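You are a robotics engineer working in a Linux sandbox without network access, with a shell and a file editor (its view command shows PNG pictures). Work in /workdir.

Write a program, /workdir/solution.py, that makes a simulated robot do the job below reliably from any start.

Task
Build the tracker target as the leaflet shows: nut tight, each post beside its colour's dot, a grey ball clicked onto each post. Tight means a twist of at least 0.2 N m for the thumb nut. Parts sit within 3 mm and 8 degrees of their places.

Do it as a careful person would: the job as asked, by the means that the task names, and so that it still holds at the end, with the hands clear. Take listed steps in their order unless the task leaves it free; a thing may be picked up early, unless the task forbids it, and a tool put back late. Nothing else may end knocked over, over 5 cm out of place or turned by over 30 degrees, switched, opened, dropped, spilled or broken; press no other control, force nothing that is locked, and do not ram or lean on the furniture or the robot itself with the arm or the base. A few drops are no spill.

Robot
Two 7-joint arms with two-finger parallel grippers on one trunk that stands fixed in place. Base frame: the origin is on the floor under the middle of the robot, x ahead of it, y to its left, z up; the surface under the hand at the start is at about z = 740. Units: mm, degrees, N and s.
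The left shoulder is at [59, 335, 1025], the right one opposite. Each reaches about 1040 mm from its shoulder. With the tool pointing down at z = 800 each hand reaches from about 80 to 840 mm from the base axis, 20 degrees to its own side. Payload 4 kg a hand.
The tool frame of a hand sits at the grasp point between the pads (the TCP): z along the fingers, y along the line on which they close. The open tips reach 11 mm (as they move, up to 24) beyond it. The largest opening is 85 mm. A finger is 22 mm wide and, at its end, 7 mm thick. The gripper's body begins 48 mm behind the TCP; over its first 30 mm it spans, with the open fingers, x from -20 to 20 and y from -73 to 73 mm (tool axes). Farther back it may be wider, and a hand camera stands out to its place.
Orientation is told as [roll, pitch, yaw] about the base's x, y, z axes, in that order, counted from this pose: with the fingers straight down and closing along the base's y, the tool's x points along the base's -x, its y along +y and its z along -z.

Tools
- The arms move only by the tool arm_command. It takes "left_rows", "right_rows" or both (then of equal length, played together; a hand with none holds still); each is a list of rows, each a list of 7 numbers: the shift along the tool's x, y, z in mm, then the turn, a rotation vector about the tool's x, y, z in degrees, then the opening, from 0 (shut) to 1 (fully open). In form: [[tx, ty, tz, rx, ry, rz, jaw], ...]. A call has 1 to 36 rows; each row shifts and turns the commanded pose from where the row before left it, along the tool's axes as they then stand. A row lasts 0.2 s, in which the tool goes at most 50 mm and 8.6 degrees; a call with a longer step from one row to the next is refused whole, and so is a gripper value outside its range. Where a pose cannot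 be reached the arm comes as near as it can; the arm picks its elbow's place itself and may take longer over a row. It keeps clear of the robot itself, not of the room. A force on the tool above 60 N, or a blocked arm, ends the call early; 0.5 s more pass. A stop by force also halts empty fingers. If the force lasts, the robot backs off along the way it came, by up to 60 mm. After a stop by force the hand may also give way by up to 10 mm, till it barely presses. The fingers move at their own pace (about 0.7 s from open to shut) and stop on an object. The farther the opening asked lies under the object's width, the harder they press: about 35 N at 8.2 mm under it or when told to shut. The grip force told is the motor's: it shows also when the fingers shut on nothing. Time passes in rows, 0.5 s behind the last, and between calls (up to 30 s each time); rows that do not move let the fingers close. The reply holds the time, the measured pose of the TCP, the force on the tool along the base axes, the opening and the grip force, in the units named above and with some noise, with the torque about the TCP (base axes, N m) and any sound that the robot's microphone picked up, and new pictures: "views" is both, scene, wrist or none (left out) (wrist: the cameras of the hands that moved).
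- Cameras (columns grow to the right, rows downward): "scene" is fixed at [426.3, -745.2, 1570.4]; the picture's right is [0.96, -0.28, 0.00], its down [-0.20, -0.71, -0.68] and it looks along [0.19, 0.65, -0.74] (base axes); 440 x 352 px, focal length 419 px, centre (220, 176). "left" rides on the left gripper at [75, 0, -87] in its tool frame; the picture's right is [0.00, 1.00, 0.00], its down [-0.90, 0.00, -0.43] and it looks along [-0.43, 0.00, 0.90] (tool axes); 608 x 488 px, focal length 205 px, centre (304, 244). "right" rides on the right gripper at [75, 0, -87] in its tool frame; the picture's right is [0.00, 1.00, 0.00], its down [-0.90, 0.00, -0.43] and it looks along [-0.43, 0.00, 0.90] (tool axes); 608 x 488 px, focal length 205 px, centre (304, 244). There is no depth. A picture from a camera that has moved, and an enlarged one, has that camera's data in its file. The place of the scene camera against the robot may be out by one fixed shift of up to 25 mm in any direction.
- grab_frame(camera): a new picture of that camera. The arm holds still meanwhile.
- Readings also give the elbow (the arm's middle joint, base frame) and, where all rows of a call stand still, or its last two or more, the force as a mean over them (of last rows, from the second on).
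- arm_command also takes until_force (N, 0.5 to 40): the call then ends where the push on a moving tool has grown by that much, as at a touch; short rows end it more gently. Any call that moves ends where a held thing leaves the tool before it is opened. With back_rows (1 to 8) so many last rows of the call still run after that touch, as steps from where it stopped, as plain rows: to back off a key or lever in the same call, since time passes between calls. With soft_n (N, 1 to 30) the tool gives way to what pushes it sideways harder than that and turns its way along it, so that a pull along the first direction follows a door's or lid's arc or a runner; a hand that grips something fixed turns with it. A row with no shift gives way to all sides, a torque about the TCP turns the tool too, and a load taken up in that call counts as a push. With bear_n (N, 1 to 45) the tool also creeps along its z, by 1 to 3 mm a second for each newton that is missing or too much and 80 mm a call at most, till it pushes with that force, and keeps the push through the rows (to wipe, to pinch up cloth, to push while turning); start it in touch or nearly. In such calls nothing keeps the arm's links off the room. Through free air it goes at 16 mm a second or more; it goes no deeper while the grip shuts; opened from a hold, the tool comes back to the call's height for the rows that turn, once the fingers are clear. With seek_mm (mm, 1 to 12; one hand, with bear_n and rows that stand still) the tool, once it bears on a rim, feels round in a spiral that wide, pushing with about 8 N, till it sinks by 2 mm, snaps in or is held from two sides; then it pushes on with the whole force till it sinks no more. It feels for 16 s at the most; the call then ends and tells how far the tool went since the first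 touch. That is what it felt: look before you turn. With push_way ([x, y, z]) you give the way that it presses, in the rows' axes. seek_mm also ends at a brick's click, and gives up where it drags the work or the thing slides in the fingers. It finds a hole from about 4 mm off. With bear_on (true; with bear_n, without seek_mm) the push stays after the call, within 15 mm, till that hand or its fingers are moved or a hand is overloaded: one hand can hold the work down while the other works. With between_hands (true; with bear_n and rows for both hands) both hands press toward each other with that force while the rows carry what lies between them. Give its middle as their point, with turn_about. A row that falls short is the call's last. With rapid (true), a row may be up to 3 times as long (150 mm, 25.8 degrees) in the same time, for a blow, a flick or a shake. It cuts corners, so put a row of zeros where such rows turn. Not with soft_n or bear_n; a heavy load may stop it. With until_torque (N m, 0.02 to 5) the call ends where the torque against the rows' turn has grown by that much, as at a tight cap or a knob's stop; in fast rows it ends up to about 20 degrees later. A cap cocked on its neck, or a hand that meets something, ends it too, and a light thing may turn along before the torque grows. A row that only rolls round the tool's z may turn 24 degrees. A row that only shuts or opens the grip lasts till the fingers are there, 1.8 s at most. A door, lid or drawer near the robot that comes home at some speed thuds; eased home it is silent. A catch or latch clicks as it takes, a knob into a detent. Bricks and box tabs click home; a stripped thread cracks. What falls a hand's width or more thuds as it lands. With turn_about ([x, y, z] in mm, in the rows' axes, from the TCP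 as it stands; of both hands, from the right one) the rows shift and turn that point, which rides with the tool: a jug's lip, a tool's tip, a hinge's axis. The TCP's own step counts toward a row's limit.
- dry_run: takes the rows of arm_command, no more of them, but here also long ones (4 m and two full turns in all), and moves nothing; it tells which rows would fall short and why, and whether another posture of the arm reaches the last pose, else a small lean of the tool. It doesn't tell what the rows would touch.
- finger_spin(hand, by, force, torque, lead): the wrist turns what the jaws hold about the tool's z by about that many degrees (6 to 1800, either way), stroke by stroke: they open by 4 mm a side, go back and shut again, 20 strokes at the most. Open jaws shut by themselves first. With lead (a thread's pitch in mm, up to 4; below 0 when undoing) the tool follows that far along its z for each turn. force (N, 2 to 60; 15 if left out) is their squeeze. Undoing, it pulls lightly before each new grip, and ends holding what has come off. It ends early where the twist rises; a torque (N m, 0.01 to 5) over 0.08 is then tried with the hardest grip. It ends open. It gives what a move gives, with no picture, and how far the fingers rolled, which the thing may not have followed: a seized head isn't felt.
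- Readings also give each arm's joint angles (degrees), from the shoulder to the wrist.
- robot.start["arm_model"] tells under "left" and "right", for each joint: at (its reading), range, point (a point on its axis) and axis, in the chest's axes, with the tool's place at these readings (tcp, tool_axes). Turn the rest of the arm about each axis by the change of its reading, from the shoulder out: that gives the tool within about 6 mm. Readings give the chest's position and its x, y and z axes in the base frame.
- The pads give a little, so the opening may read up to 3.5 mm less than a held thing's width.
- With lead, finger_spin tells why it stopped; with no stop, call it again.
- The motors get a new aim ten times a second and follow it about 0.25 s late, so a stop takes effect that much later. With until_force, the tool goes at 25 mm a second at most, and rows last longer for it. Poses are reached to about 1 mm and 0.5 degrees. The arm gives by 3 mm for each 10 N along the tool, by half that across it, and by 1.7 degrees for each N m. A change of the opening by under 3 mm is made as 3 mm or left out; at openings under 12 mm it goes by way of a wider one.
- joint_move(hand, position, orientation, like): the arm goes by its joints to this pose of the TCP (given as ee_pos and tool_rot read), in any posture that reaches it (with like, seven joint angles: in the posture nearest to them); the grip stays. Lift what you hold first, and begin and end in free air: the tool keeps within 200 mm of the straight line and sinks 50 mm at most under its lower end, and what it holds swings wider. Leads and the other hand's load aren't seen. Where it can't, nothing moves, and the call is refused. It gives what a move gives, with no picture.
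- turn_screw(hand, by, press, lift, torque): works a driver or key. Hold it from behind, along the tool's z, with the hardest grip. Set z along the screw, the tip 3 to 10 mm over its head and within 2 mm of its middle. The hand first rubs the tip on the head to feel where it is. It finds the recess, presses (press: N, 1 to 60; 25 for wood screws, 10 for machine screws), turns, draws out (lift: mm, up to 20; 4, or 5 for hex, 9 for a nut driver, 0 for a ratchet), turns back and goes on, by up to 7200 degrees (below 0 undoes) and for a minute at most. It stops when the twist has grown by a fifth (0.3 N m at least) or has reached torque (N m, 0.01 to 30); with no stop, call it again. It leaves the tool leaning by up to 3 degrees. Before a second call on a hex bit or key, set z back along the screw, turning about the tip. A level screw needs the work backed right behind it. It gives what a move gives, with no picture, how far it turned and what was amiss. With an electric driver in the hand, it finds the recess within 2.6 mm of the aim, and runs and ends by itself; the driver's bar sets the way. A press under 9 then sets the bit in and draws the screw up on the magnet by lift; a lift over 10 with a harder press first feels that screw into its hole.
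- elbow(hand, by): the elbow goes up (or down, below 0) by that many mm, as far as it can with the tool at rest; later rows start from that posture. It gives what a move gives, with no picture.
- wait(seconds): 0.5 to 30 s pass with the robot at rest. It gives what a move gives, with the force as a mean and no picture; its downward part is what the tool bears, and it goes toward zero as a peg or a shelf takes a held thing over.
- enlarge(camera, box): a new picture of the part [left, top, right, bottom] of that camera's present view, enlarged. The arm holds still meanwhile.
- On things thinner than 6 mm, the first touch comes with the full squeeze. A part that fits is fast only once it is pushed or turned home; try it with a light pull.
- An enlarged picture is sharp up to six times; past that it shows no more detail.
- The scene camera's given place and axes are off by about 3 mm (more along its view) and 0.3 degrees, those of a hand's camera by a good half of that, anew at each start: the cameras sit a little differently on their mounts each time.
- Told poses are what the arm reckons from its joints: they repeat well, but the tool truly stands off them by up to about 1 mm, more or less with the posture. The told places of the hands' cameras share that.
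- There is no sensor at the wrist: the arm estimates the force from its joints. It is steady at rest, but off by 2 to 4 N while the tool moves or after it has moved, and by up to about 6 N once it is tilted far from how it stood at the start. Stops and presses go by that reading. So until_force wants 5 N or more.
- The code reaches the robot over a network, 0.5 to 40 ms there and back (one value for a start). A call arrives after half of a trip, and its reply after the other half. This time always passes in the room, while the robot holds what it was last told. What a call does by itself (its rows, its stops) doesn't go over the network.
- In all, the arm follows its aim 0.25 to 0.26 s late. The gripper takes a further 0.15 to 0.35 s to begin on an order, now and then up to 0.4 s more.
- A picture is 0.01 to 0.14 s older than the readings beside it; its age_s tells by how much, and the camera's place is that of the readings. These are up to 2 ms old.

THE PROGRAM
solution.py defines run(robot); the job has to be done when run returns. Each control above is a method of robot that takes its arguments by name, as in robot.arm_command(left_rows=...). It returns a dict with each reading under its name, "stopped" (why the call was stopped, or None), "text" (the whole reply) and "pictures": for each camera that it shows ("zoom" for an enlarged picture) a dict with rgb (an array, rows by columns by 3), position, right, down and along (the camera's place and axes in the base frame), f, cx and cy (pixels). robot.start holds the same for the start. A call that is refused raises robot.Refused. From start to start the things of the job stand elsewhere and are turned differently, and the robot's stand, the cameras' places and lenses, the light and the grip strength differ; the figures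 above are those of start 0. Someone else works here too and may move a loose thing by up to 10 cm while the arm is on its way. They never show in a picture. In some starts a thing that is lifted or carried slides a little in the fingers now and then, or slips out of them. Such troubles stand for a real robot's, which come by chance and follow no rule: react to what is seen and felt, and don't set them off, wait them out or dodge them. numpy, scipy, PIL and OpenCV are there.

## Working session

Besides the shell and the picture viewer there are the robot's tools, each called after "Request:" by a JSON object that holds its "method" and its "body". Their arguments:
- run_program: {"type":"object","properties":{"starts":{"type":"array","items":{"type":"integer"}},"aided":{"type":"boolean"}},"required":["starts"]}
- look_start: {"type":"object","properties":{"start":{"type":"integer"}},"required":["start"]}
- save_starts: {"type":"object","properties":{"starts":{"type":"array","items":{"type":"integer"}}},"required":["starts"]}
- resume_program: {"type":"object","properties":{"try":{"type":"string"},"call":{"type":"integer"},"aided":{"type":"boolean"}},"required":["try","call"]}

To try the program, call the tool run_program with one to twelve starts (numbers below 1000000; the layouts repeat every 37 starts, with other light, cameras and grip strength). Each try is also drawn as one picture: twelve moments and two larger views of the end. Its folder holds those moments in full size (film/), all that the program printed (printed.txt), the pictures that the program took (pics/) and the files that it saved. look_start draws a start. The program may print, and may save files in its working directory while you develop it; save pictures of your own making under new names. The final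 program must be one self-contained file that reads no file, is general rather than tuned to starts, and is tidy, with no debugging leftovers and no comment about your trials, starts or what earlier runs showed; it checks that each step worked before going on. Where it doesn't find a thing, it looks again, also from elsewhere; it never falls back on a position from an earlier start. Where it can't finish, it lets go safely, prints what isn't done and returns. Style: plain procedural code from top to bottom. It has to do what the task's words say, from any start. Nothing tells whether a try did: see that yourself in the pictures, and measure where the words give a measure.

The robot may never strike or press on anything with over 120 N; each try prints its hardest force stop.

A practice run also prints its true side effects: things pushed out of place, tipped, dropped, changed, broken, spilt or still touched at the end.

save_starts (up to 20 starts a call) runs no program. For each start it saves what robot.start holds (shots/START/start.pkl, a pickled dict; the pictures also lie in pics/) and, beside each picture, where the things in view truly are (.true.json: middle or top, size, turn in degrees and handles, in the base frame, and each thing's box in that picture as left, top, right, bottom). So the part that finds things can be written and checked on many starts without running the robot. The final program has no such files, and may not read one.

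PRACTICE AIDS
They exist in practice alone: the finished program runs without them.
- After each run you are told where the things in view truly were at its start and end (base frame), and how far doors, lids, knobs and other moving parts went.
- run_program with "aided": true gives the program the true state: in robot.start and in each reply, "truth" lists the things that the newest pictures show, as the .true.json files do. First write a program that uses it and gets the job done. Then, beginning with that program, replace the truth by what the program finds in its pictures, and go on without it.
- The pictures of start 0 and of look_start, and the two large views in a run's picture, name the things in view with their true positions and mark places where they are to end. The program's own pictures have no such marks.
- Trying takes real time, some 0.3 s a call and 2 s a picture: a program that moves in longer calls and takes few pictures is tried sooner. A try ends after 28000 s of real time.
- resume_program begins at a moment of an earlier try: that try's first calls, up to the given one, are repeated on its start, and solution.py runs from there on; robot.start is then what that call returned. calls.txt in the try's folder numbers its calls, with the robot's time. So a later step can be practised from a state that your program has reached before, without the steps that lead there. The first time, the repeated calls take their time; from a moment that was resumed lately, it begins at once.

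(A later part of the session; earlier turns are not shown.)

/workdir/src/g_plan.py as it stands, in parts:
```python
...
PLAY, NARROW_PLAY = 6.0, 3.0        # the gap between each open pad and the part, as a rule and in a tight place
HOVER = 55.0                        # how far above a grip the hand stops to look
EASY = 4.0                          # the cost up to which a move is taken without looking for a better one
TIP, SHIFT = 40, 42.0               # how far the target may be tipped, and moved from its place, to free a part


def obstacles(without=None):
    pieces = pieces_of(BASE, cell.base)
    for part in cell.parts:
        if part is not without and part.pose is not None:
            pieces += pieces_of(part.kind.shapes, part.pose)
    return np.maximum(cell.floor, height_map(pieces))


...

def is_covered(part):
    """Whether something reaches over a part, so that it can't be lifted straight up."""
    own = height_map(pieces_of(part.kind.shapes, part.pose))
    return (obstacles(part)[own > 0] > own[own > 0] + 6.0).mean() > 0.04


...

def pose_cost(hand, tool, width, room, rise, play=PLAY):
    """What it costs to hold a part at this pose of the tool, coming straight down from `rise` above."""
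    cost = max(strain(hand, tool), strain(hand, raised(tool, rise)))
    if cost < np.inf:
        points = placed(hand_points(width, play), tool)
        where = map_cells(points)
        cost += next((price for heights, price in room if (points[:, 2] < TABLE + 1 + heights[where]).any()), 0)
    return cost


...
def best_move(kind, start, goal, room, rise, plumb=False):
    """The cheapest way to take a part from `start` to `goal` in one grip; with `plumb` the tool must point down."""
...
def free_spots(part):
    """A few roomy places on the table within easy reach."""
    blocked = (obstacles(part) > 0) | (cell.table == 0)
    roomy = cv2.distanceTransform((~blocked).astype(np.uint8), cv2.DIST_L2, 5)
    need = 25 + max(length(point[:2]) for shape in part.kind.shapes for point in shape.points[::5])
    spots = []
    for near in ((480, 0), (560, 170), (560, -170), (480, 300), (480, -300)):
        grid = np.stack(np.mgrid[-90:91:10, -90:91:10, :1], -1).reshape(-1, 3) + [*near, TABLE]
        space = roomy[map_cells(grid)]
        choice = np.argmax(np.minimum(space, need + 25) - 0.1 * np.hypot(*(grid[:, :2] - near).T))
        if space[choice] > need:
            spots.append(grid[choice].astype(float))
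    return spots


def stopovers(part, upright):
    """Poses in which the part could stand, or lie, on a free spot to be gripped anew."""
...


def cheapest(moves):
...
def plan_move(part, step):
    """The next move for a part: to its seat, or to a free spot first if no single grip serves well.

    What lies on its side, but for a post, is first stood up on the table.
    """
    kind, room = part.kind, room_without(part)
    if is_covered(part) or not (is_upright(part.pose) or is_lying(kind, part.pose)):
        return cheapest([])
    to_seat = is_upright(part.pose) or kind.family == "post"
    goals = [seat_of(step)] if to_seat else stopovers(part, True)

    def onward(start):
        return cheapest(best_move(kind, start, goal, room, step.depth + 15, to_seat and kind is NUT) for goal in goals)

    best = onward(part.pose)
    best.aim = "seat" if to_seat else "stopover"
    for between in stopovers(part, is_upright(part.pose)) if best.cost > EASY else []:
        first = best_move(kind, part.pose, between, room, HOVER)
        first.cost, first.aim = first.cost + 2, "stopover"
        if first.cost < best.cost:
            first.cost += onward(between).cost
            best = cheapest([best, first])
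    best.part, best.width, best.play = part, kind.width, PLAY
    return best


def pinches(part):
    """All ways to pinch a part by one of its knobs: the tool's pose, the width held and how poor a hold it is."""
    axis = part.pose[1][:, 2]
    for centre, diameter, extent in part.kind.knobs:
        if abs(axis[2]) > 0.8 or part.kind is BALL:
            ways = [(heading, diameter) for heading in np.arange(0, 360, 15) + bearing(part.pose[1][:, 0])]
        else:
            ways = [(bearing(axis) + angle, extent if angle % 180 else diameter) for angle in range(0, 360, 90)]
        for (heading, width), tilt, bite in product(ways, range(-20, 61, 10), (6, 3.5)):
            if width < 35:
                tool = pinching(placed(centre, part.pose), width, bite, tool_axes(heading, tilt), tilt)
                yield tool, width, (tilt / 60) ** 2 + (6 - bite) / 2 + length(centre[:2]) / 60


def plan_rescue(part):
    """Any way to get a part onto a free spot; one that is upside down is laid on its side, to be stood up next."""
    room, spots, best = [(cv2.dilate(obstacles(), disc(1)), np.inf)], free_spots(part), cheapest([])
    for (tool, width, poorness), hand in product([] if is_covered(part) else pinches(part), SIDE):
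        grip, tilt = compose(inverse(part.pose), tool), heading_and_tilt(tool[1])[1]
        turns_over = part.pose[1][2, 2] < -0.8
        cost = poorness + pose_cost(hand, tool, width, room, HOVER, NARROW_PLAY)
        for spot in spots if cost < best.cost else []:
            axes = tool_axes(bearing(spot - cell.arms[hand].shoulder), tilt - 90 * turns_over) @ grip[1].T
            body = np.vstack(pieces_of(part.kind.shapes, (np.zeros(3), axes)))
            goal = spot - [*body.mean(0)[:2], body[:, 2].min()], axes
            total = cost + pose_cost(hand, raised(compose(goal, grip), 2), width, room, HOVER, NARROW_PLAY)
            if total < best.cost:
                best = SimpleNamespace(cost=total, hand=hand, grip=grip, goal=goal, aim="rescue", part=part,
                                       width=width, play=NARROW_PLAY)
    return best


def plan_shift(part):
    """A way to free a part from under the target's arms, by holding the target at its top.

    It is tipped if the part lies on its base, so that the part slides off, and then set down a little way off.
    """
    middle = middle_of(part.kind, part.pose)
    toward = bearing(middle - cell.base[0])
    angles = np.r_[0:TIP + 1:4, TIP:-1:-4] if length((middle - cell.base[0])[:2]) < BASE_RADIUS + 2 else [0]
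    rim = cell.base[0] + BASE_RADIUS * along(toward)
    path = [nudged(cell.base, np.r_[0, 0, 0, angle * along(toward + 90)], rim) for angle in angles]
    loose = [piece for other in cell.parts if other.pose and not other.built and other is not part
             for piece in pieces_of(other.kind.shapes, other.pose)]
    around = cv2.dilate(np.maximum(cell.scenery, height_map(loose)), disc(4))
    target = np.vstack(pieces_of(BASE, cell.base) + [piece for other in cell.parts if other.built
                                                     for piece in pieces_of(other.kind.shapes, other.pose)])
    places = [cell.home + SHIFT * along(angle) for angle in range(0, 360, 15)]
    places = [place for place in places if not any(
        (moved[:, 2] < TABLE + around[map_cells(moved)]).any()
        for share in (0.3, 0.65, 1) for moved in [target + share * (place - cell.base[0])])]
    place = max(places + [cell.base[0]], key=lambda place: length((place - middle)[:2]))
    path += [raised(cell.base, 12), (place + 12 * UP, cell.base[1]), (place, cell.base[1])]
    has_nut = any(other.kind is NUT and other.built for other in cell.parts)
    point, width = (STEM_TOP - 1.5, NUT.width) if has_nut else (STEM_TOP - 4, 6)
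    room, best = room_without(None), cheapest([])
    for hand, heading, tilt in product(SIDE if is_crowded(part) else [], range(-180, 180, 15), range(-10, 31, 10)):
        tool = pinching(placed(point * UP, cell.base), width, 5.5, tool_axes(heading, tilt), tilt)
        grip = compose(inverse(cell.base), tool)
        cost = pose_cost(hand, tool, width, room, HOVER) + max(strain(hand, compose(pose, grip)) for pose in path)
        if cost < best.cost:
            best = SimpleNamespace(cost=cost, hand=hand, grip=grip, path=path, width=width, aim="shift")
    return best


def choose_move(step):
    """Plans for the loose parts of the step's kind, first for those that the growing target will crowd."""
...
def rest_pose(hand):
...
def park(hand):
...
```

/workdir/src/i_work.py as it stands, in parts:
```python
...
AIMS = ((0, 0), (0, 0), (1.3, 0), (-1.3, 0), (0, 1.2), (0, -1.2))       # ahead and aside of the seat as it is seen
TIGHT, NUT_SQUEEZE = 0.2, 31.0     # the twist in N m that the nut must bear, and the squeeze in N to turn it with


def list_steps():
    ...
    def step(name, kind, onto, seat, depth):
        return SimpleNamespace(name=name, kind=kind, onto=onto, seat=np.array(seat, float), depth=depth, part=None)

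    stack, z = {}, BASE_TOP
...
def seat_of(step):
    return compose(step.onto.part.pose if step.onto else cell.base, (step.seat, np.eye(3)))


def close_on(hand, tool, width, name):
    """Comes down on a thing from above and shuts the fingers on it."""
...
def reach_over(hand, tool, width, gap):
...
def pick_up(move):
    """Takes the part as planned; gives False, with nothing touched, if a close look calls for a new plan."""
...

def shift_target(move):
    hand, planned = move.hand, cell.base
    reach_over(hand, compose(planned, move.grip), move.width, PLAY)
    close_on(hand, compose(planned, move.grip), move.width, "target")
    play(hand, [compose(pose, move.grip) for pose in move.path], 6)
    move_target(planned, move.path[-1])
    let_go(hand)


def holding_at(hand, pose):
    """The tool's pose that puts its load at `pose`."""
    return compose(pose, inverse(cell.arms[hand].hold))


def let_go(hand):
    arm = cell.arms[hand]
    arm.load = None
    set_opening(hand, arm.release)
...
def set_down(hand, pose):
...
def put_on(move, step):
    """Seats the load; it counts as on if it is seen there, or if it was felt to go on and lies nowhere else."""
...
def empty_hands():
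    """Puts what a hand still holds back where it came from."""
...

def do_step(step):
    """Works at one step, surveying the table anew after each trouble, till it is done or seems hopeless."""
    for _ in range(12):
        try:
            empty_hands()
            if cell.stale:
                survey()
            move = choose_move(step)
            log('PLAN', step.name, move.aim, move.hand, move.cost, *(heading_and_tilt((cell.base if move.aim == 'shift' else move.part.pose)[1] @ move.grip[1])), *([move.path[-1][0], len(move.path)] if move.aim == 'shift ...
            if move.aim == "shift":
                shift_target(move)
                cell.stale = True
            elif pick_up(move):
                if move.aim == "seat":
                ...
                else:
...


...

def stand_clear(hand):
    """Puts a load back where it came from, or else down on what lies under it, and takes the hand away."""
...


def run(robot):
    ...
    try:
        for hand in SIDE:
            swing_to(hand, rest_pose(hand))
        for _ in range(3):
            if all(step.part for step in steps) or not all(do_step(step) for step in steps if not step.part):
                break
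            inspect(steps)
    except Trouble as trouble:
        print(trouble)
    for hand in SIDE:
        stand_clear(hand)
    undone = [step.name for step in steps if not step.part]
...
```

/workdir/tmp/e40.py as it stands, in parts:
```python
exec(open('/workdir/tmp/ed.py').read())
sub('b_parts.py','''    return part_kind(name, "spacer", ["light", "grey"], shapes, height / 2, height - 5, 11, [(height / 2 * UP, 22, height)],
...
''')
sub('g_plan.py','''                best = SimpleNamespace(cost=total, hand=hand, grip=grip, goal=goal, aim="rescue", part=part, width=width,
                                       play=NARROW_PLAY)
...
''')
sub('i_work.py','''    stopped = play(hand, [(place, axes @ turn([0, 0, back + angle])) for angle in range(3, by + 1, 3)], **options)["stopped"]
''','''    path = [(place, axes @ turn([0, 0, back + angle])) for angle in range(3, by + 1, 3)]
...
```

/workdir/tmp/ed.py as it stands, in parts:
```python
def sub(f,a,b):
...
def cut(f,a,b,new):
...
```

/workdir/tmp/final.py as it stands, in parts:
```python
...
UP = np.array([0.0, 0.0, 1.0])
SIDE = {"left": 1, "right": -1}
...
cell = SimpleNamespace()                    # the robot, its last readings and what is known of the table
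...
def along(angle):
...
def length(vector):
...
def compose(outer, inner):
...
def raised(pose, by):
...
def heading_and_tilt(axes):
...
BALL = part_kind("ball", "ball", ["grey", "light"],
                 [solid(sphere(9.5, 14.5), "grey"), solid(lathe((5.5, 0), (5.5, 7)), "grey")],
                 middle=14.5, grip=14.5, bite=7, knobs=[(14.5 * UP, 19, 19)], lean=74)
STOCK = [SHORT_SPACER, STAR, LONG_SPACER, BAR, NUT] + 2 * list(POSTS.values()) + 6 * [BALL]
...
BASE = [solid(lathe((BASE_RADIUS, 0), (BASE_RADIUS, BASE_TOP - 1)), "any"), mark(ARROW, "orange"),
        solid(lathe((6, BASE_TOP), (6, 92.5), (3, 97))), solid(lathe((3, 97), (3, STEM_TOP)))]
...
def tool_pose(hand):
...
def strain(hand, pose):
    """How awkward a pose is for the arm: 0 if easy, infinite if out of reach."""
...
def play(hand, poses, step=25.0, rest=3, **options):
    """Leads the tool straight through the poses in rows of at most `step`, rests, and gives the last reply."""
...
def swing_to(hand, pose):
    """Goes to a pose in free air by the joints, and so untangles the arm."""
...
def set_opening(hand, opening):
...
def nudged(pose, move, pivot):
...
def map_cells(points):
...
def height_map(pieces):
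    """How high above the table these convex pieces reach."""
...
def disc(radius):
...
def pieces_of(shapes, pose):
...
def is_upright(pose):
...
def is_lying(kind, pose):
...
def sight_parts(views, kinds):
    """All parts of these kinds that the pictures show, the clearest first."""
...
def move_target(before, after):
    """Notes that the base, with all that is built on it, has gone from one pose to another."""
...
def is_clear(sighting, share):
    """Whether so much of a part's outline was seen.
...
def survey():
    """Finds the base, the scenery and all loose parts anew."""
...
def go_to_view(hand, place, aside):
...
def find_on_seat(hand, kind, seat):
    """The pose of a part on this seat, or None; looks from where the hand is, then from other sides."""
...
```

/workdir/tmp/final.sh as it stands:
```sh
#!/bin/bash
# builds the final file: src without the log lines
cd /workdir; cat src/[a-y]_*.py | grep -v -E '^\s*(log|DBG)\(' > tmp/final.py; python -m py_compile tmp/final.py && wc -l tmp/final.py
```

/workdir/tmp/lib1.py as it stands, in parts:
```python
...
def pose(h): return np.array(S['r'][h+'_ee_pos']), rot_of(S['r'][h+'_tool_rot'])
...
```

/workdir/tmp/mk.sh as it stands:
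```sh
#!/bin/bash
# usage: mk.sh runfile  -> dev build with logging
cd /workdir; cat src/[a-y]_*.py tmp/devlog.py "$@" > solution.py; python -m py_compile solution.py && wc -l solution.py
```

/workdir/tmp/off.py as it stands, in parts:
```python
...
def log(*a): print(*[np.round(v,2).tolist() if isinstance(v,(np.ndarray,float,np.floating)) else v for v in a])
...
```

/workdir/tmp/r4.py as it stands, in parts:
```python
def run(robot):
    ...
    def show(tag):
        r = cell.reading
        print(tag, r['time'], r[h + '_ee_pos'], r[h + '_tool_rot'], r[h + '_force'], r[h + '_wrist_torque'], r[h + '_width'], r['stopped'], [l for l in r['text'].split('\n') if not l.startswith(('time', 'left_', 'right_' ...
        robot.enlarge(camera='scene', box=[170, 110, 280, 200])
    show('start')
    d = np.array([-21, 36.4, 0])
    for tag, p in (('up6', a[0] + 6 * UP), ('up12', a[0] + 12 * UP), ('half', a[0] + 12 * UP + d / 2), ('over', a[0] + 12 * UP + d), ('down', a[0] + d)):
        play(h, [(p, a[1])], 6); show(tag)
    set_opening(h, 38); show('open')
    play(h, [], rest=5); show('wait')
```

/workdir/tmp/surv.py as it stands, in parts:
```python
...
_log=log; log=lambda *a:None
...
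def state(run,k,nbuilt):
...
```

```bash
cd /workdir; cat > tmp/e41.py <<'E'
exec(open('/workdir/tmp/ed.py').read())
cut('g_plan.py','def obstacles(without=None):','@cache','''def obstacles(without=None, planned=()):
    """The heights of all that is on the table, but for one part, and of these pieces yet to be built."""
    pieces = [*pieces_of(BASE, cell.base), *planned]
    for part in cell.parts:
        if part is not without and part.pose is not None:
            pieces += pieces_of(part.kind.shapes, part.pose)
    return np.maximum(cell.floor, height_map(pieces))


def room_without(part, planned=()):
    """The obstacles' heights, widened by three margins, each with what it costs to come that near."""
    heights = obstacles(part, planned)
    return [(cv2.dilate(heights, disc(margin)), cost) for margin, cost in ((2, np.inf), (5, 1.5), (10, 0.4))]


''')
cut('g_plan.py','def is_covered(part):','def pose_cost','''def is_covered(part, planned=()):
    """Whether something reaches over a part, so that it can't be lifted straight up."""
    own = height_map(pieces_of(part.kind.shapes, part.pose))
    return (obstacles(part, planned)[own > 0] > own[own > 0] + 6.0).mean() > 0.04


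def is_plain(part, planned=()):
    """Whether a part stands or lies in the open, so that it can be gripped in the usual way."""
    return (is_upright(part.pose) or is_lying(part.kind, part.pose)) and not is_covered(part, planned)


def is_crowded(part):
    return length((part.pose[0] - cell.base[0])[:2]) < CROWDED


''')
sub('g_plan.py','''TIP, SHIFT = 40, 42.0               # how far the target may be tipped, and moved from its place, to free a part
''','''CROWDED = 140.0                     # the distance from the stem within which the target may hinder the hand
TIP, SHIFT = 40, 42.0               # how far the target may be tipped, and moved from its place, to free a part
LIFT = 36.0                         # how far to raise the hand to carry the target, under whose weight the arm sags
''')
sub('g_plan.py','''    """A few roomy places on the table within easy reach."""''','''    """A few roomy places on the table within easy reach and away from the target."""''')
sub('g_plan.py','''        space = roomy[map_cells(grid)]
''','''        space = roomy[map_cells(grid)] * (np.linalg.norm(grid - cell.base[0], axis=1) > CROWDED + 15)
''')
sub('g_plan.py','''    if is_covered(part) or not (is_upright(part.pose) or is_lying(kind, part.pose)):
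        return cheapest([])
    to_seat''','''    if not is_plain(part):
        return cheapest([])
    to_seat''')
sub('g_plan.py','''def pinches(part):''','''def plan_aside(part, planned=()):
    """The cheapest usual move of a part onto a free spot, as it would be with the planned pieces built."""
    room = room_without(part, planned)
    goals = stopovers(part, is_upright(part.pose)) if is_plain(part, planned) else []
    best = cheapest(best_move(part.kind, part.pose, goal, room, HOVER) for goal in goals)
    best.aim, best.part, best.width, best.play = "stopover", part, part.kind.width, PLAY
    return best


def plan_clearing(steps):
    """A move that takes a part out of the way if it would be hemmed in by the time it is needed, or None."""
    for part in cell.parts:
        if part.pose and not part.built and part.kind is not steps[0].kind and is_crowded(part):
            its_turn = max(number for number, step in enumerate(steps) if step.kind is part.kind)
            planned = [piece for step in steps[:its_turn] for piece in pieces_of(step.kind.shapes, seat_of(step))]
            later = plan_aside(part, planned).cost
            if later > 1.5 and (move := plan_aside(part)).cost < later - 1:
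                return move
    return None


def pinches(part):''')
sub('g_plan.py','''    room, spots, best = [(cv2.dilate(obstacles(), disc(1)), np.inf)], free_spots(part), cheapest([])
''','''    room = [(cv2.dilate(obstacles(), disc(1)), np.inf), *room_without(part)]
    spots, best = free_spots(part), cheapest([])
''')
sub('g_plan.py','''    path += [raised(cell.base, 12), (place + 12 * UP, cell.base[1]), (place, cell.base[1])]
''','''    path += [raised(cell.base, LIFT), (place + LIFT * UP, cell.base[1]), (place, cell.base[1])]
''')
sub('i_work.py','''    return compose(step.onto.part.pose if step.onto else cell.base, (step.seat, np.eye(3)))
''','''    """Where a step's part belongs: on what it goes onto, as that has been built or else as it is planned."""
    below = cell.base if step.onto is None else step.onto.part.pose if step.onto.part else seat_of(step.onto)
    return compose(below, (step.seat, np.eye(3)))
''')
cut('i_work.py','def do_step(step):','def stand_clear','''def work_at(steps):
    """Makes one move toward the first of these steps, which are all that is left to do."""
    empty_hands()
    if cell.stale:
        survey()
    move = plan_clearing(steps) or choose_move(steps[0])
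    log('PLAN', steps[0].name, move.aim, move.hand, move.cost, *(heading_and_tilt((cell.base if move.aim == 'shift' else move.part.pose)[1] @ move.grip[1])), *([move.path[-1][0], len(move.path)] if move.aim == 'shift' else [move.part.kind.name, move.part.pose[0], move.goal[0]]))
    if move.aim == "shift":
        shift_target(move)
        cell.stale = True
    elif pick_up(move):
        if move.aim == "seat":
            put_on(move, steps[0])
        else:
            set_down(move.hand, move.goal)
            cell.stale = move.aim == "rescue"


def inspect(steps):
    """Looks once more at each ball, or at its post if it has none; what is missing is to be done again."""
    balls = [step for step in steps if step.kind is BALL and step.onto.part]
    if balls:
        empty_hands()
        park("left")
        go_to_view("right", cell.base[0], 0)
    for ball in balls:
        for step in (ball, ball.onto) if ball.part else (ball.onto,):
            if find_on_seat("right", step.kind, step.part.pose):
                break
            print(f"{step.name}: it is no longer on its seat")
            step.part.built, step.part.pose, cell.stale = False, None, True
            step.part = None


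def build(steps):
    """Works through the steps, surveying the table anew after each trouble, till all are done or one is hopeless.

    What has been built is inspected at the end and whenever a step drags on.
    """
    while (to_do := [step for step in steps if not step.part]) and to_do[0].moves < MOST_MOVES:
        step = to_do[0]
        step.moves += 1
        try:
            if step.moves % 5 == 0:
                inspect(steps)
            else:
                work_at(to_do)
            if all(other.part for other in steps):
                inspect(steps)
        except Trouble as trouble:
            log('TROUBLE', trouble)
            print(f"{step.name}: {trouble}")
            cell.stale = True


''')
sub('i_work.py','''        return SimpleNamespace(name=name, kind=kind, onto=onto, seat=np.array(seat, float), depth=depth, part=None)
''','''        return SimpleNamespace(name=name, kind=kind, onto=onto, seat=np.array(seat, float), depth=depth, part=None,
                               moves=0)
''')
sub('i_work.py','''the squeeze in N to turn it with
''','''the squeeze in N to turn it with
MOST_MOVES = 20                    # after so many moves a step is given up
''')
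sub('i_work.py','''    try:
        for hand in SIDE:
            swing_to(hand, rest_pose(hand))
        for _ in range(3):
            if all(step.part for step in steps) or not all(do_step(step) for step in steps if not step.part):
                break
            inspect(steps)
    except Trouble as trouble:
        print(trouble)
''','''    for hand in SIDE:
        with suppress(Trouble):
            swing_to(hand, rest_pose(hand))
    build(steps)
''')
E
python tmp/e41.py; tmp/final.sh; awk 'length>120' tmp/final.py
cat > tmp/t_hem2.py <<'E'
exec(open('/workdir/tmp/surv.py').read())
for run in sys.argv[1:]:
    V,steps=state(run,0,0); cell.home=cell.base[0]
    S=[s for s in sight_parts(V,STOCK) if is_clear(s,.52)]
    for p in cell.parts:
        s=next((s for s in S if s.kind is p.kind),None); S=[o for o in S if o is not s]; p.pose=s and s.pose
    out=[]; t0=time.time()
    for part in cell.parts:
        if part.pose and is_crowded(part):
            last=max(n for n,s in enumerate(steps) if s.kind is part.kind)
            planned=[q for s in steps[:last] for q in pieces_of(s.kind.shapes,seat_of(s))]
            out.append(f'{part.kind.name}:{plan_aside(part).cost:.1f}>{plan_aside(part,planned).cost:.1f}')
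    t1=time.time(); m=plan_clearing(steps)
    _log(run,' '.join(out),'|',m and (m.part.kind.name,m.goal[0]),round(time.time()-t1,1))
E
ls runs | grep -E "^0(2[5-9]|3)" | tr '\n' ' '
```

```text
1641 tmp/final.py
025_start38 025_start40 025_start41 025_start43 025_start48 025_start53 026_start43 027_start10 027_start24 027_start4 027_start6 028_start10 028_start24 028_start4 028_start6 029_start12 029_start14 029_start15 029_start17 029_start18 029_start19 030_start12 031_start20 031_start21 031_start23 031_start25 032_start26 032_start27 032_start28 032_start29 032_start30 032_start31 033_start27 033_start32 033_start35 034_start32 035_start27 035_start32 035_start35 036_start35 037_start27 037_start32 037_start35 038_start26 038_start30 038_start33 039_start54 039_start55 039_start56 039_start57 039_start58 039_start59 
```

```bash
cd /workdir; (python tmp/t_hem2.py 039_start54 031_start25 032_start30 032_start29 039_start58 029_start12 029_start14 > tmp/o1.txt 2>&1 &) ; python tmp/t_hem2.py 025_start53 039_start55 039_start56 032_start26 027_start24 025_start40 032_start28 037_start35 > tmp/o2.txt 2>&1; sleep 15; cat tmp/o1.txt tmp/o2.txt | cut -c1-220
```

```text
039_start54 ball:0.0>inf | ('ball', array([470.,  80., 740.])) 1.2
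031_start25 short spacer:0.0>0.0 ball:0.0>2.0 | ('ball', array([ 400., -260.,  740.])) 1.5
032_start30 long spacer:0.0>0.0 thumb nut:inf>inf ball:0.0>0.4 | None 1.5
032_start29 red post:0.0>0.0 | None 0.8
039_start58 long spacer:0.0>0.4 bar:0.0>0.2 thumb nut:0.1>inf | ('thumb nut', array([560., 140., 740.])) 4.2
029_start12 long spacer:0.0>0.0 bar:0.2>0.2 thumb nut:0.0>0.0 | None 3.9
029_start14 thumb nut:0.0>0.0 | None 0.4
025_start53 long spacer:0.0>0.0 thumb nut:0.0>0.0 ball:0.0>0.0 | None 2.3
039_start55 thumb nut:0.0>0.4 | None 0.5
039_start56  | None 0.0
032_start26 long spacer:0.0>0.0 thumb nut:0.0>0.0 | None 1.4
027_start24 long spacer:0.0>0.0 thumb nut:0.0>0.6 | None 1.4
025_start40 thumb nut:0.0>0.5 | None 0.6
032_start28 thumb nut:0.0>0.1 | None 0.9
037_start35 long spacer:0.0>0.0 | None 0.6
```

```bash
cd /workdir; for r in 032_start* ; do :; done; for r in runs/032_start* runs/039_start5[5-9]; do echo $r; grep -E "^PLAN|^TROUBLE|^RETRY" $r/log.txt | awk '!/ seat (left|right) [01]\./' | cut -c1-150; done
```

```text
runs/032_start26
PLAN star on the stem stopover left 3.04 5.91 20.0 [853.1, 240.59, 740.0] [470.0, -80.0, 740.0]
TROUBLE the star is no longer between the fingers
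TROUBLE the star is no longer between the fingers
TROUBLE the ball is no longer between the fingers
PLAN ball on the green post on the bar stopover right 7.95 -47.39 40.0 [856.54, -289.83, 745.5] [536.06, 170.0, 745.5]
PLAN ball on the green post on the bar stopover left 1.74 0.0 -30.0 [536.06, 170.0, 745.5] [560.0, -170.0, 740.0]
runs/032_start27
RETRY
runs/032_start28
TROUBLE the bar is no longer between the fingers
TROUBLE the ball has left its place
PLAN ball on the green post on the bar stopover right 4.3 -25.88 -10.0 [365.52, -412.61, 745.5] [476.97, 92.07, 745.5]
PLAN ball on the green post on the bar stopover right 1.99 60.0 50.0 [476.97, 92.07, 745.5] [460.0, -280.0, 740.0]
runs/032_start29
RETRY
RETRY
RETRY
PLAN star on the stem stopover left 3.21 8.35 20.0 [844.82, 301.18, 740.0] [430.0, 0.0, 740.0]
PLAN bar on the stem stopover right 3.47 30.32 30.0 [757.82, -168.97, 740.0] [460.0, -20.0, 740.0]
TROUBLE the fingers closed to 0.0 mm instead of on the bar
PLAN bar on the stem stopover left 3.54 -50.31 30.0 [768.83, -107.29, 740.0] [480.0, -80.0, 740.0]
RETRY
RETRY
RETRY
RETRY
RETRY
RETRY
TROUBLE the ball doesn't go onto its seat
runs/032_start30
TROUBLE the ball is no longer between the fingers
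PLAN ball on the green post on the bar stopover right 1.08 10.52 -45.0 [341.66, -280.99, 745.5] [460.0, 0.0, 740.0]
runs/032_start31
TROUBLE the long spacer is no longer between the fingers
PLAN long spacer on the stem stopover left 3.77 -25.51 55.0 [632.28, -264.36, 751.0] [490.0, 350.0, 740.0]
runs/039_start55
PLAN ball on the blue post on the star seat right 2.44 -60.0 15.0 [701.02, -432.06, 740.0] [720.61, 9.58, 835.0]
runs/039_start56
PLAN bar on the stem seat right 2.69 -61.4 15.0 [807.94, -346.59, 740.0] [674.92, -45.11, 822.0]
runs/039_start57
TROUBLE the fingers closed to 0.0 mm instead of on the star
PLAN star on the stem seat left 2.67 -72.09 20.0 [798.5, 91.15, 740.0] [575.25, -145.99, 776.0]
TROUBLE the long spacer is no longer between the fingers
PLAN long spacer on the stem stopover right 5.33 37.49 0.0 [496.22, -383.56, 751.0] [467.5, -282.99, 751.0]
PLAN long spacer on the stem stopover left 2.47 -60.0 60.0 [467.5, -282.99, 751.0] [480.0, 300.0, 740.0]
TROUBLE the red post is no longer between the fingers
runs/039_start58
PLAN star on the stem stopover left 2.76 14.07 15.0 [811.29, 171.25, 740.0] [470.0, 0.0, 740.0]
PLAN thumb nut tight stopover right 6.36 90.0 25.0 [770.32, -70.86, 740.0] [560.0, 130.0, 740.0]
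TROUBLE the red post is no longer between the fingers
PLAN red post on the bar stopover left 4.74 261.2 0.0 [593.06, 133.47, 746.0] [457.5, 300.0, 746.0]
PLAN red post on the bar stopover right 4.39 82.85 5.0 [588.05, 89.66, 746.0] [460.51, -311.25, 746.0]
PLAN red post on the bar seat right 2.22 30.0 -45.0 [460.51, -311.25, 746.0] [622.86, -36.9, 826.0]
runs/039_start59
PLAN short spacer on the stem seat right 2.04 45.0 40.0 [455.15, 143.77, 740.0] [574.2, -145.12, 756.0]
TROUBLE the short spacer has left its place
PLAN short spacer on the stem seat right 2.0 60.0 40.0 [383.75, 174.18, 740.0] [574.2, -145.12, 756.0]
```

```bash
cd /workdir; python - <<'E'
s=open('tmp/r4.py').read()
i=s.index("    for tag, p in"); j=s.index("    set_opening(h, 38)")
s=s[:i]+"""    play(h, [(a[0] + LIFT * UP, a[1])], 6, rest=0); show('up')
    play(h, [(a[0] + LIFT * UP + d, a[1])], 6, rest=0); show('over')
    play(h, [(a[0] + d, a[1])], 6); show('down')
"""+s[j:]
s=s.replace("[l for l in r['text'].split('\\n') if not l.startswith(('time', 'left_', 'right_', 'chest'))]","[l for l in r['text'].split('\\n') if not l.startswith(('time', 'left', 'right', 'chest'))]")
open('tmp/r4.py','w').write(s)
E
tmp/mk.sh tmp/r4.py
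```

```text
1709 solution.py
```

Request:
{"method": "resume_program", "body": {"try": "039_start54", "call": 525}}

```text
start 54: the program ran to its end; ended at 1218 s after 11 calls; force stops 0; side effects: none; picture: runs/041_start54/film.png
truly, at the start (base frame, mm): short spacer middle [713.0, 332.0, 750.0], turned 80.0 degrees; four-armed star middle [763.0, 204.0, 748.0], turned -85.0 degrees; long spacer middle [471.0, -545.0, 755.0], turned 67.0 degrees; two-armed bar middle [399.0, -114.0, 748.0], turned 50.0 degrees; long post middle [587.0, 255.0, 784.0], turned -90.0 degrees; medium post middle [533.0, 205.0, 774.0], turned -90.0 degrees; short post middle [426.0, -18.0, 760.0], turned 178.0 degrees; medium post middle [587.0, 205.0, 774.0], turned -90.0 degrees; long post middle [587.0, 155.0, 784.0], turned -90.0 degrees; short post middle [561.0, 325.0, 760.0], turned -89.0 degrees; thumb nut middle [504.0, -226.0, 747.0], turned 7.0 degrees; marker ball middle [450.0, -314.0, 752.0], turned 61.0 degrees; marker ball middle [548.0, -264.0, 752.0], turned -177.0 degrees; marker ball middle [405.0, -409.0, 752.0], turned -55.0 degrees; marker ball middle [632.0, -193.0, 752.0], turned 134.0 degrees; marker ball middle [628.0, -292.0, 752.0], turned -147.0 degrees
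truly, at the end (base frame, mm): four-armed star middle [559.0, -64.0, 784.0], turned -103.0 degrees; long spacer middle [557.0, -65.0, 807.0], turned 85.0 degrees; two-armed bar middle [559.0, -66.0, 830.0], turned -103.0 degrees; long post middle [611.0, -84.0, 866.0], turned -121.0 degrees; medium post middle [614.0, -22.0, 810.0], turned -126.0 degrees; short post middle [508.0, -47.0, 846.0], turned 168.0 degrees; medium post middle [504.0, -105.0, 810.0], turned -103.0 degrees; long post middle [574.0, -146.0, 820.0], turned -132.0 degrees; short post middle [538.0, 19.0, 800.0], turned -132.0 degrees; thumb nut middle [556.0, -65.0, 845.0], turned -23.0 degrees; marker ball middle [508.0, -47.0, 873.0], turned 81.0 degrees; marker ball middle [614.0, -22.0, 847.0], turned -168.0 degrees; marker ball middle [574.0, -146.0, 867.0], turned -37.0 degrees; marker ball middle [632.0, -193.0, 752.0], turned 134.0 degrees; marker ball middle [538.0, 19.0, 827.0], turned -105.0 degrees; marker ball middle [504.0, -105.0, 847.0], turned 142.0 degrees
start 1206.4 [575.8, -95.5, 867.7] [0.0, 9.9, 135.0] [0.3, 1.0, 0.4] [-0.05, -0.04, 0.12] 25.6 None []
up 1208.7 [569.2, -91.4, 870.4] [0.5, 7.3, 134.9] [-1.0, 0.5, -12.5] [0.01, -0.13, 0.0] 23.9 stopped in row 6 (left hand): the arm was blocked; the commanded pose is now the measured one ['stops so far: 1', 'stopped in row 6 (left hand): the arm was blocked; the commanded pose is now the measured one']
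over 1211.1 [555.4, -60.5, 905.4] [0.1, 10.2, 134.9] [-0.2, 0.2, -0.2] [-0.02, -0.14, 0.14] 0.0 stopped in row 9 (left hand): the held thing left the tool; the commanded pose is now the measured one ['stops so far: 1', 'stopped in row 9 (left hand): the held thing left the tool; the commanded pose is now the measured one']
down 1213.6 [555.6, -59.3, 878.0] [0.1, 10.2, 134.9] [-3.0, 3.1, 14.4] [0.11, 0.29, 0.01] 0.0 None ['stops so far: 1']
open 1216.8 [556.0, -59.5, 877.8] [0.2, 10.0, 134.9] [1.3, -0.5, -0.1] [0.06, 0.19, -0.07] 38.0 None ['stops so far: 1']
wait 1218.4 [556.0, -59.5, 877.8] [0.2, 10.0, 134.9] [1.2, -0.6, -0.1] [0.08, 0.18, -0.06] 38.0 None ['stops so far: 1']
```

```bash
cd /workdir; cat > tmp/e42.py <<'E'
exec(open('/workdir/tmp/ed.py').read())
sub('g_plan.py','''LIFT = 36.0                         # how far to raise the hand to carry the target, under whose weight the arm sags
''','''UNLOAD = 14.0                       # the pull upward, as a way, that takes most of the target's weight off the table
''')
sub('g_plan.py','''    path = [nudged(cell.base, np.r_[0, 0, 0, angle * along(toward + 90)], rim) for angle in angles]
''','''    tipping = [nudged(cell.base, np.r_[0, 0, 0, angle * along(toward + 90)], rim) for angle in angles]
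''')
sub('g_plan.py','''    place = max(places + [cell.base[0]], key=lambda place: length((place - middle)[:2]))
    path += [raised(cell.base, LIFT), (place + LIFT * UP, cell.base[1]), (place, cell.base[1])]
''','''    goal = max(places + [cell.base[0]], key=lambda place: length((place - middle)[:2])), cell.base[1]
''')
sub('g_plan.py','''        cost = pose_cost(hand, tool, width, room, HOVER) + max(strain(hand, compose(pose, grip)) for pose in path)
        if cost < best.cost:
            best = SimpleNamespace(cost=cost, hand=hand, grip=grip, path=path, width=width, aim="shift")
''','''        cost = max(strain(hand, compose(pose, grip)) for pose in [*tipping, goal])
        cost += pose_cost(hand, tool, width, room, HOVER)
        if cost < best.cost:
            best = SimpleNamespace(cost=cost, hand=hand, grip=grip, tipping=tipping, goal=goal, width=width, aim="shift")
''')
sub('g_plan.py','''    It is tipped if the part lies on its base, so that the part slides off, and then set down a little way off.
''','''    It is tipped if the part lies on its base, so that the part slides off, and then slid a little way off.
''')
cut('i_work.py','def shift_target(move):','def holding_at','''def shift_target(move):
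    """Tips and slides the target as planned; if it sticks and leans instead of sliding, it is eased back."""
    hand, start, goal = move.hand, compose(cell.base, move.grip), compose(move.goal, move.grip)
    reach_over(hand, start, move.width, PLAY)
    close_on(hand, start, move.width, "target")
    play(hand, [compose(pose, move.grip) for pose in move.tipping], 6)
    for pose in (raised(start, UNLOAD), raised(goal, UNLOAD), goal):
        play(hand, [pose], 3, rest=5)
        log('shift', tool_pose(hand)[0] - pose[0], cell.reading[hand + '_force'], cell.reading[hand + '_width'])
    if tool_pose(hand)[0][2] < goal[0][2] + 4:
        move_target(cell.base, move.goal)
    else:
        play(hand, [start], 3, rest=5)
    let_go(hand)


''')
sub('i_work.py',"[move.path[-1][0], len(move.path)]","[move.goal[0], len(move.tipping)]")
E
python tmp/e42.py; tmp/final.sh; awk 'length>120' tmp/final.py
cat > tmp/r4.py <<'E'

def run(robot):
    cell.robot, cell.reading = robot, robot.start
    hand = h = 'left'
    cell.arms = {hand: SimpleNamespace(aim=tool_pose(hand), opening=0., lens=np.zeros(3), gains=None, load=None) for hand in SIDE}
    a = cell.arms[h].aim
    def show(tag):
        r = cell.reading
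        print(tag, np.round(tool_pose(h)[0] - cell.arms[h].aim[0], 1), r[h + '_force'], r[h + '_width'], r['stopped'] or '', [l for l in r['text'].split('\n') if not l.startswith(('time', 'left', 'right', 'chest', 'stop'))] or '')
    start = a
    for d in ([-21, 36.4, 0], [-42, 0, 0], [0, -25, 0], [0, 20, 0]):
        goal = a[0] + d, a[1]
        for tag, pose in zip('usd', (raised(start, UNLOAD), raised(goal, UNLOAD), goal)):
            play(hand, [pose], 3, rest=5); show(tag)
        set_opening(h, 38); show('open'); play(h, [raised(goal, 3), goal]); set_opening(h, 0); start = goal
    set_opening(h, 38); play(h, [raised(goal, 80)])
E
tmp/mk.sh tmp/r4.py
```

```text
1647 tmp/final.py
            best = SimpleNamespace(cost=cost, hand=hand, grip=grip, tipping=tipping, goal=goal, width=width, aim="shift")
1715 solution.py
```

Request:
{"method": "resume_program", "body": {"try": "039_start54", "call": 525}}

```text
start 54: the program ran to its end; ended at 1280 s after 26 calls; force stops 0; side effects: none; picture: runs/042_start54/film.png
truly, at the start (base frame, mm): short spacer middle [713.0, 332.0, 750.0], turned 80.0 degrees; four-armed star middle [763.0, 204.0, 748.0], turned -85.0 degrees; long spacer middle [471.0, -545.0, 755.0], turned 67.0 degrees; two-armed bar middle [399.0, -114.0, 748.0], turned 50.0 degrees; long post middle [587.0, 255.0, 784.0], turned -90.0 degrees; medium post middle [533.0, 205.0, 774.0], turned -90.0 degrees; short post middle [426.0, -18.0, 760.0], turned 178.0 degrees; medium post middle [587.0, 205.0, 774.0], turned -90.0 degrees; long post middle [587.0, 155.0, 784.0], turned -90.0 degrees; short post middle [561.0, 325.0, 760.0], turned -89.0 degrees; thumb nut middle [504.0, -226.0, 747.0], turned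 7.0 degrees; marker ball middle [450.0, -314.0, 752.0], turned 61.0 degrees; marker ball middle [548.0, -264.0, 752.0], turned -177.0 degrees; marker ball middle [405.0, -409.0, 752.0], turned -55.0 degrees; marker ball middle [632.0, -193.0, 752.0], turned 134.0 degrees; marker ball middle [628.0, -292.0, 752.0], turned -147.0 degrees
truly, at the end (base frame, mm): four-armed star middle [576.0, -74.0, 784.0], turned -102.0 degrees; long spacer middle [574.0, -75.0, 807.0], turned 86.0 degrees; two-armed bar middle [577.0, -75.0, 830.0], turned -102.0 degrees; long post middle [629.0, -92.0, 866.0], turned -117.0 degrees; medium post middle [630.0, -31.0, 810.0], turned -117.0 degrees; short post middle [525.0, -57.0, 846.0], turned 165.0 degrees; medium post middle [522.0, -116.0, 810.0], turned -103.0 degrees; long post middle [592.0, -155.0, 820.0], turned -131.0 degrees; short post middle [554.0, 9.0, 800.0], turned -132.0 degrees; thumb nut middle [574.0, -75.0, 845.0], turned -23.0 degrees; marker ball middle [525.0, -57.0, 873.0], turned 78.0 degrees; marker ball middle [630.0, -31.0, 847.0], turned -159.0 degrees; marker ball middle [592.0, -155.0, 867.0], turned -37.0 degrees; marker ball middle [632.0, -193.0, 752.0], turned 134.0 degrees; marker ball middle [554.0, 9.0, 827.0], turned -105.0 degrees; marker ball middle [522.0, -116.0, 847.0], turned 143.0 degrees
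u [ -1.7   0.5 -12.1] [-1.1, -0.3, -16.0] 23.9  
s [-1.2 -0.2 -0.5] [0.0, -1.0, -17.0] 23.9  
d [-0.6 -0.1  2.2] [2.6, -1.1, -14.5] 23.9  
open [-1.2 -0.4  0.2] [-0.3, -0.2, 0.0] 38.0  
u [-0.9  0.  -0.4] [0.9, 0.6, -18.3] 23.9  
s [-1.2  0.8  0.3] [0.1, -0.3, -17.0] 23.9  
d [-1.3  0.   0. ] [0.3, -0.6, -18.0] 23.9  
open [-1.2  1.   0.2] [-0.2, -0.9, -1.0] 38.0  
u [-1.2  0.4  0. ] [0.6, 0.3, -17.8] 23.9  
s [ -4.5   2.3 -13.5] [0.5, 1.1, -15.4] 23.9  
d [-2.3  0.8  0.7] [-1.3, -1.1, -15.0] 23.9  
open [-2.1  0.1 -0.1] [0.2, -0.6, 0.0] 38.0  
u [ -3.5   2.2 -13.7] [-0.5, -0.6, -14.6] 23.9  
s [ -3.    1.6 -12.9] [-0.5, 0.2, -17.3] 23.9  
d [-2.1  0.4  0.4] [-1.9, 2.9, -0.6] 23.9  
open [-2.1  0.5  0.3] [1.0, -0.1, -0.7] 38.0
```

```bash
cd /workdir; python - <<'E'
exec(open('/workdir/tmp/ed.py').read())
sub('g_plan.py','''best = SimpleNamespace(cost=cost, hand=hand, grip=grip, tipping=tipping, goal=goal, width=width, aim="shift")''','''best = SimpleNamespace(cost=cost, hand=hand, grip=grip, goal=goal, aim="shift", width=width,
                                   tipping=tipping)''')
sub('g_plan.py','''# the pull upward, as a way, that takes most of the target's weight off the table''','''# how far the hand is raised to take the target's weight off the table''')
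E
tmp/mk.sh
```

```text
1700 solution.py
```

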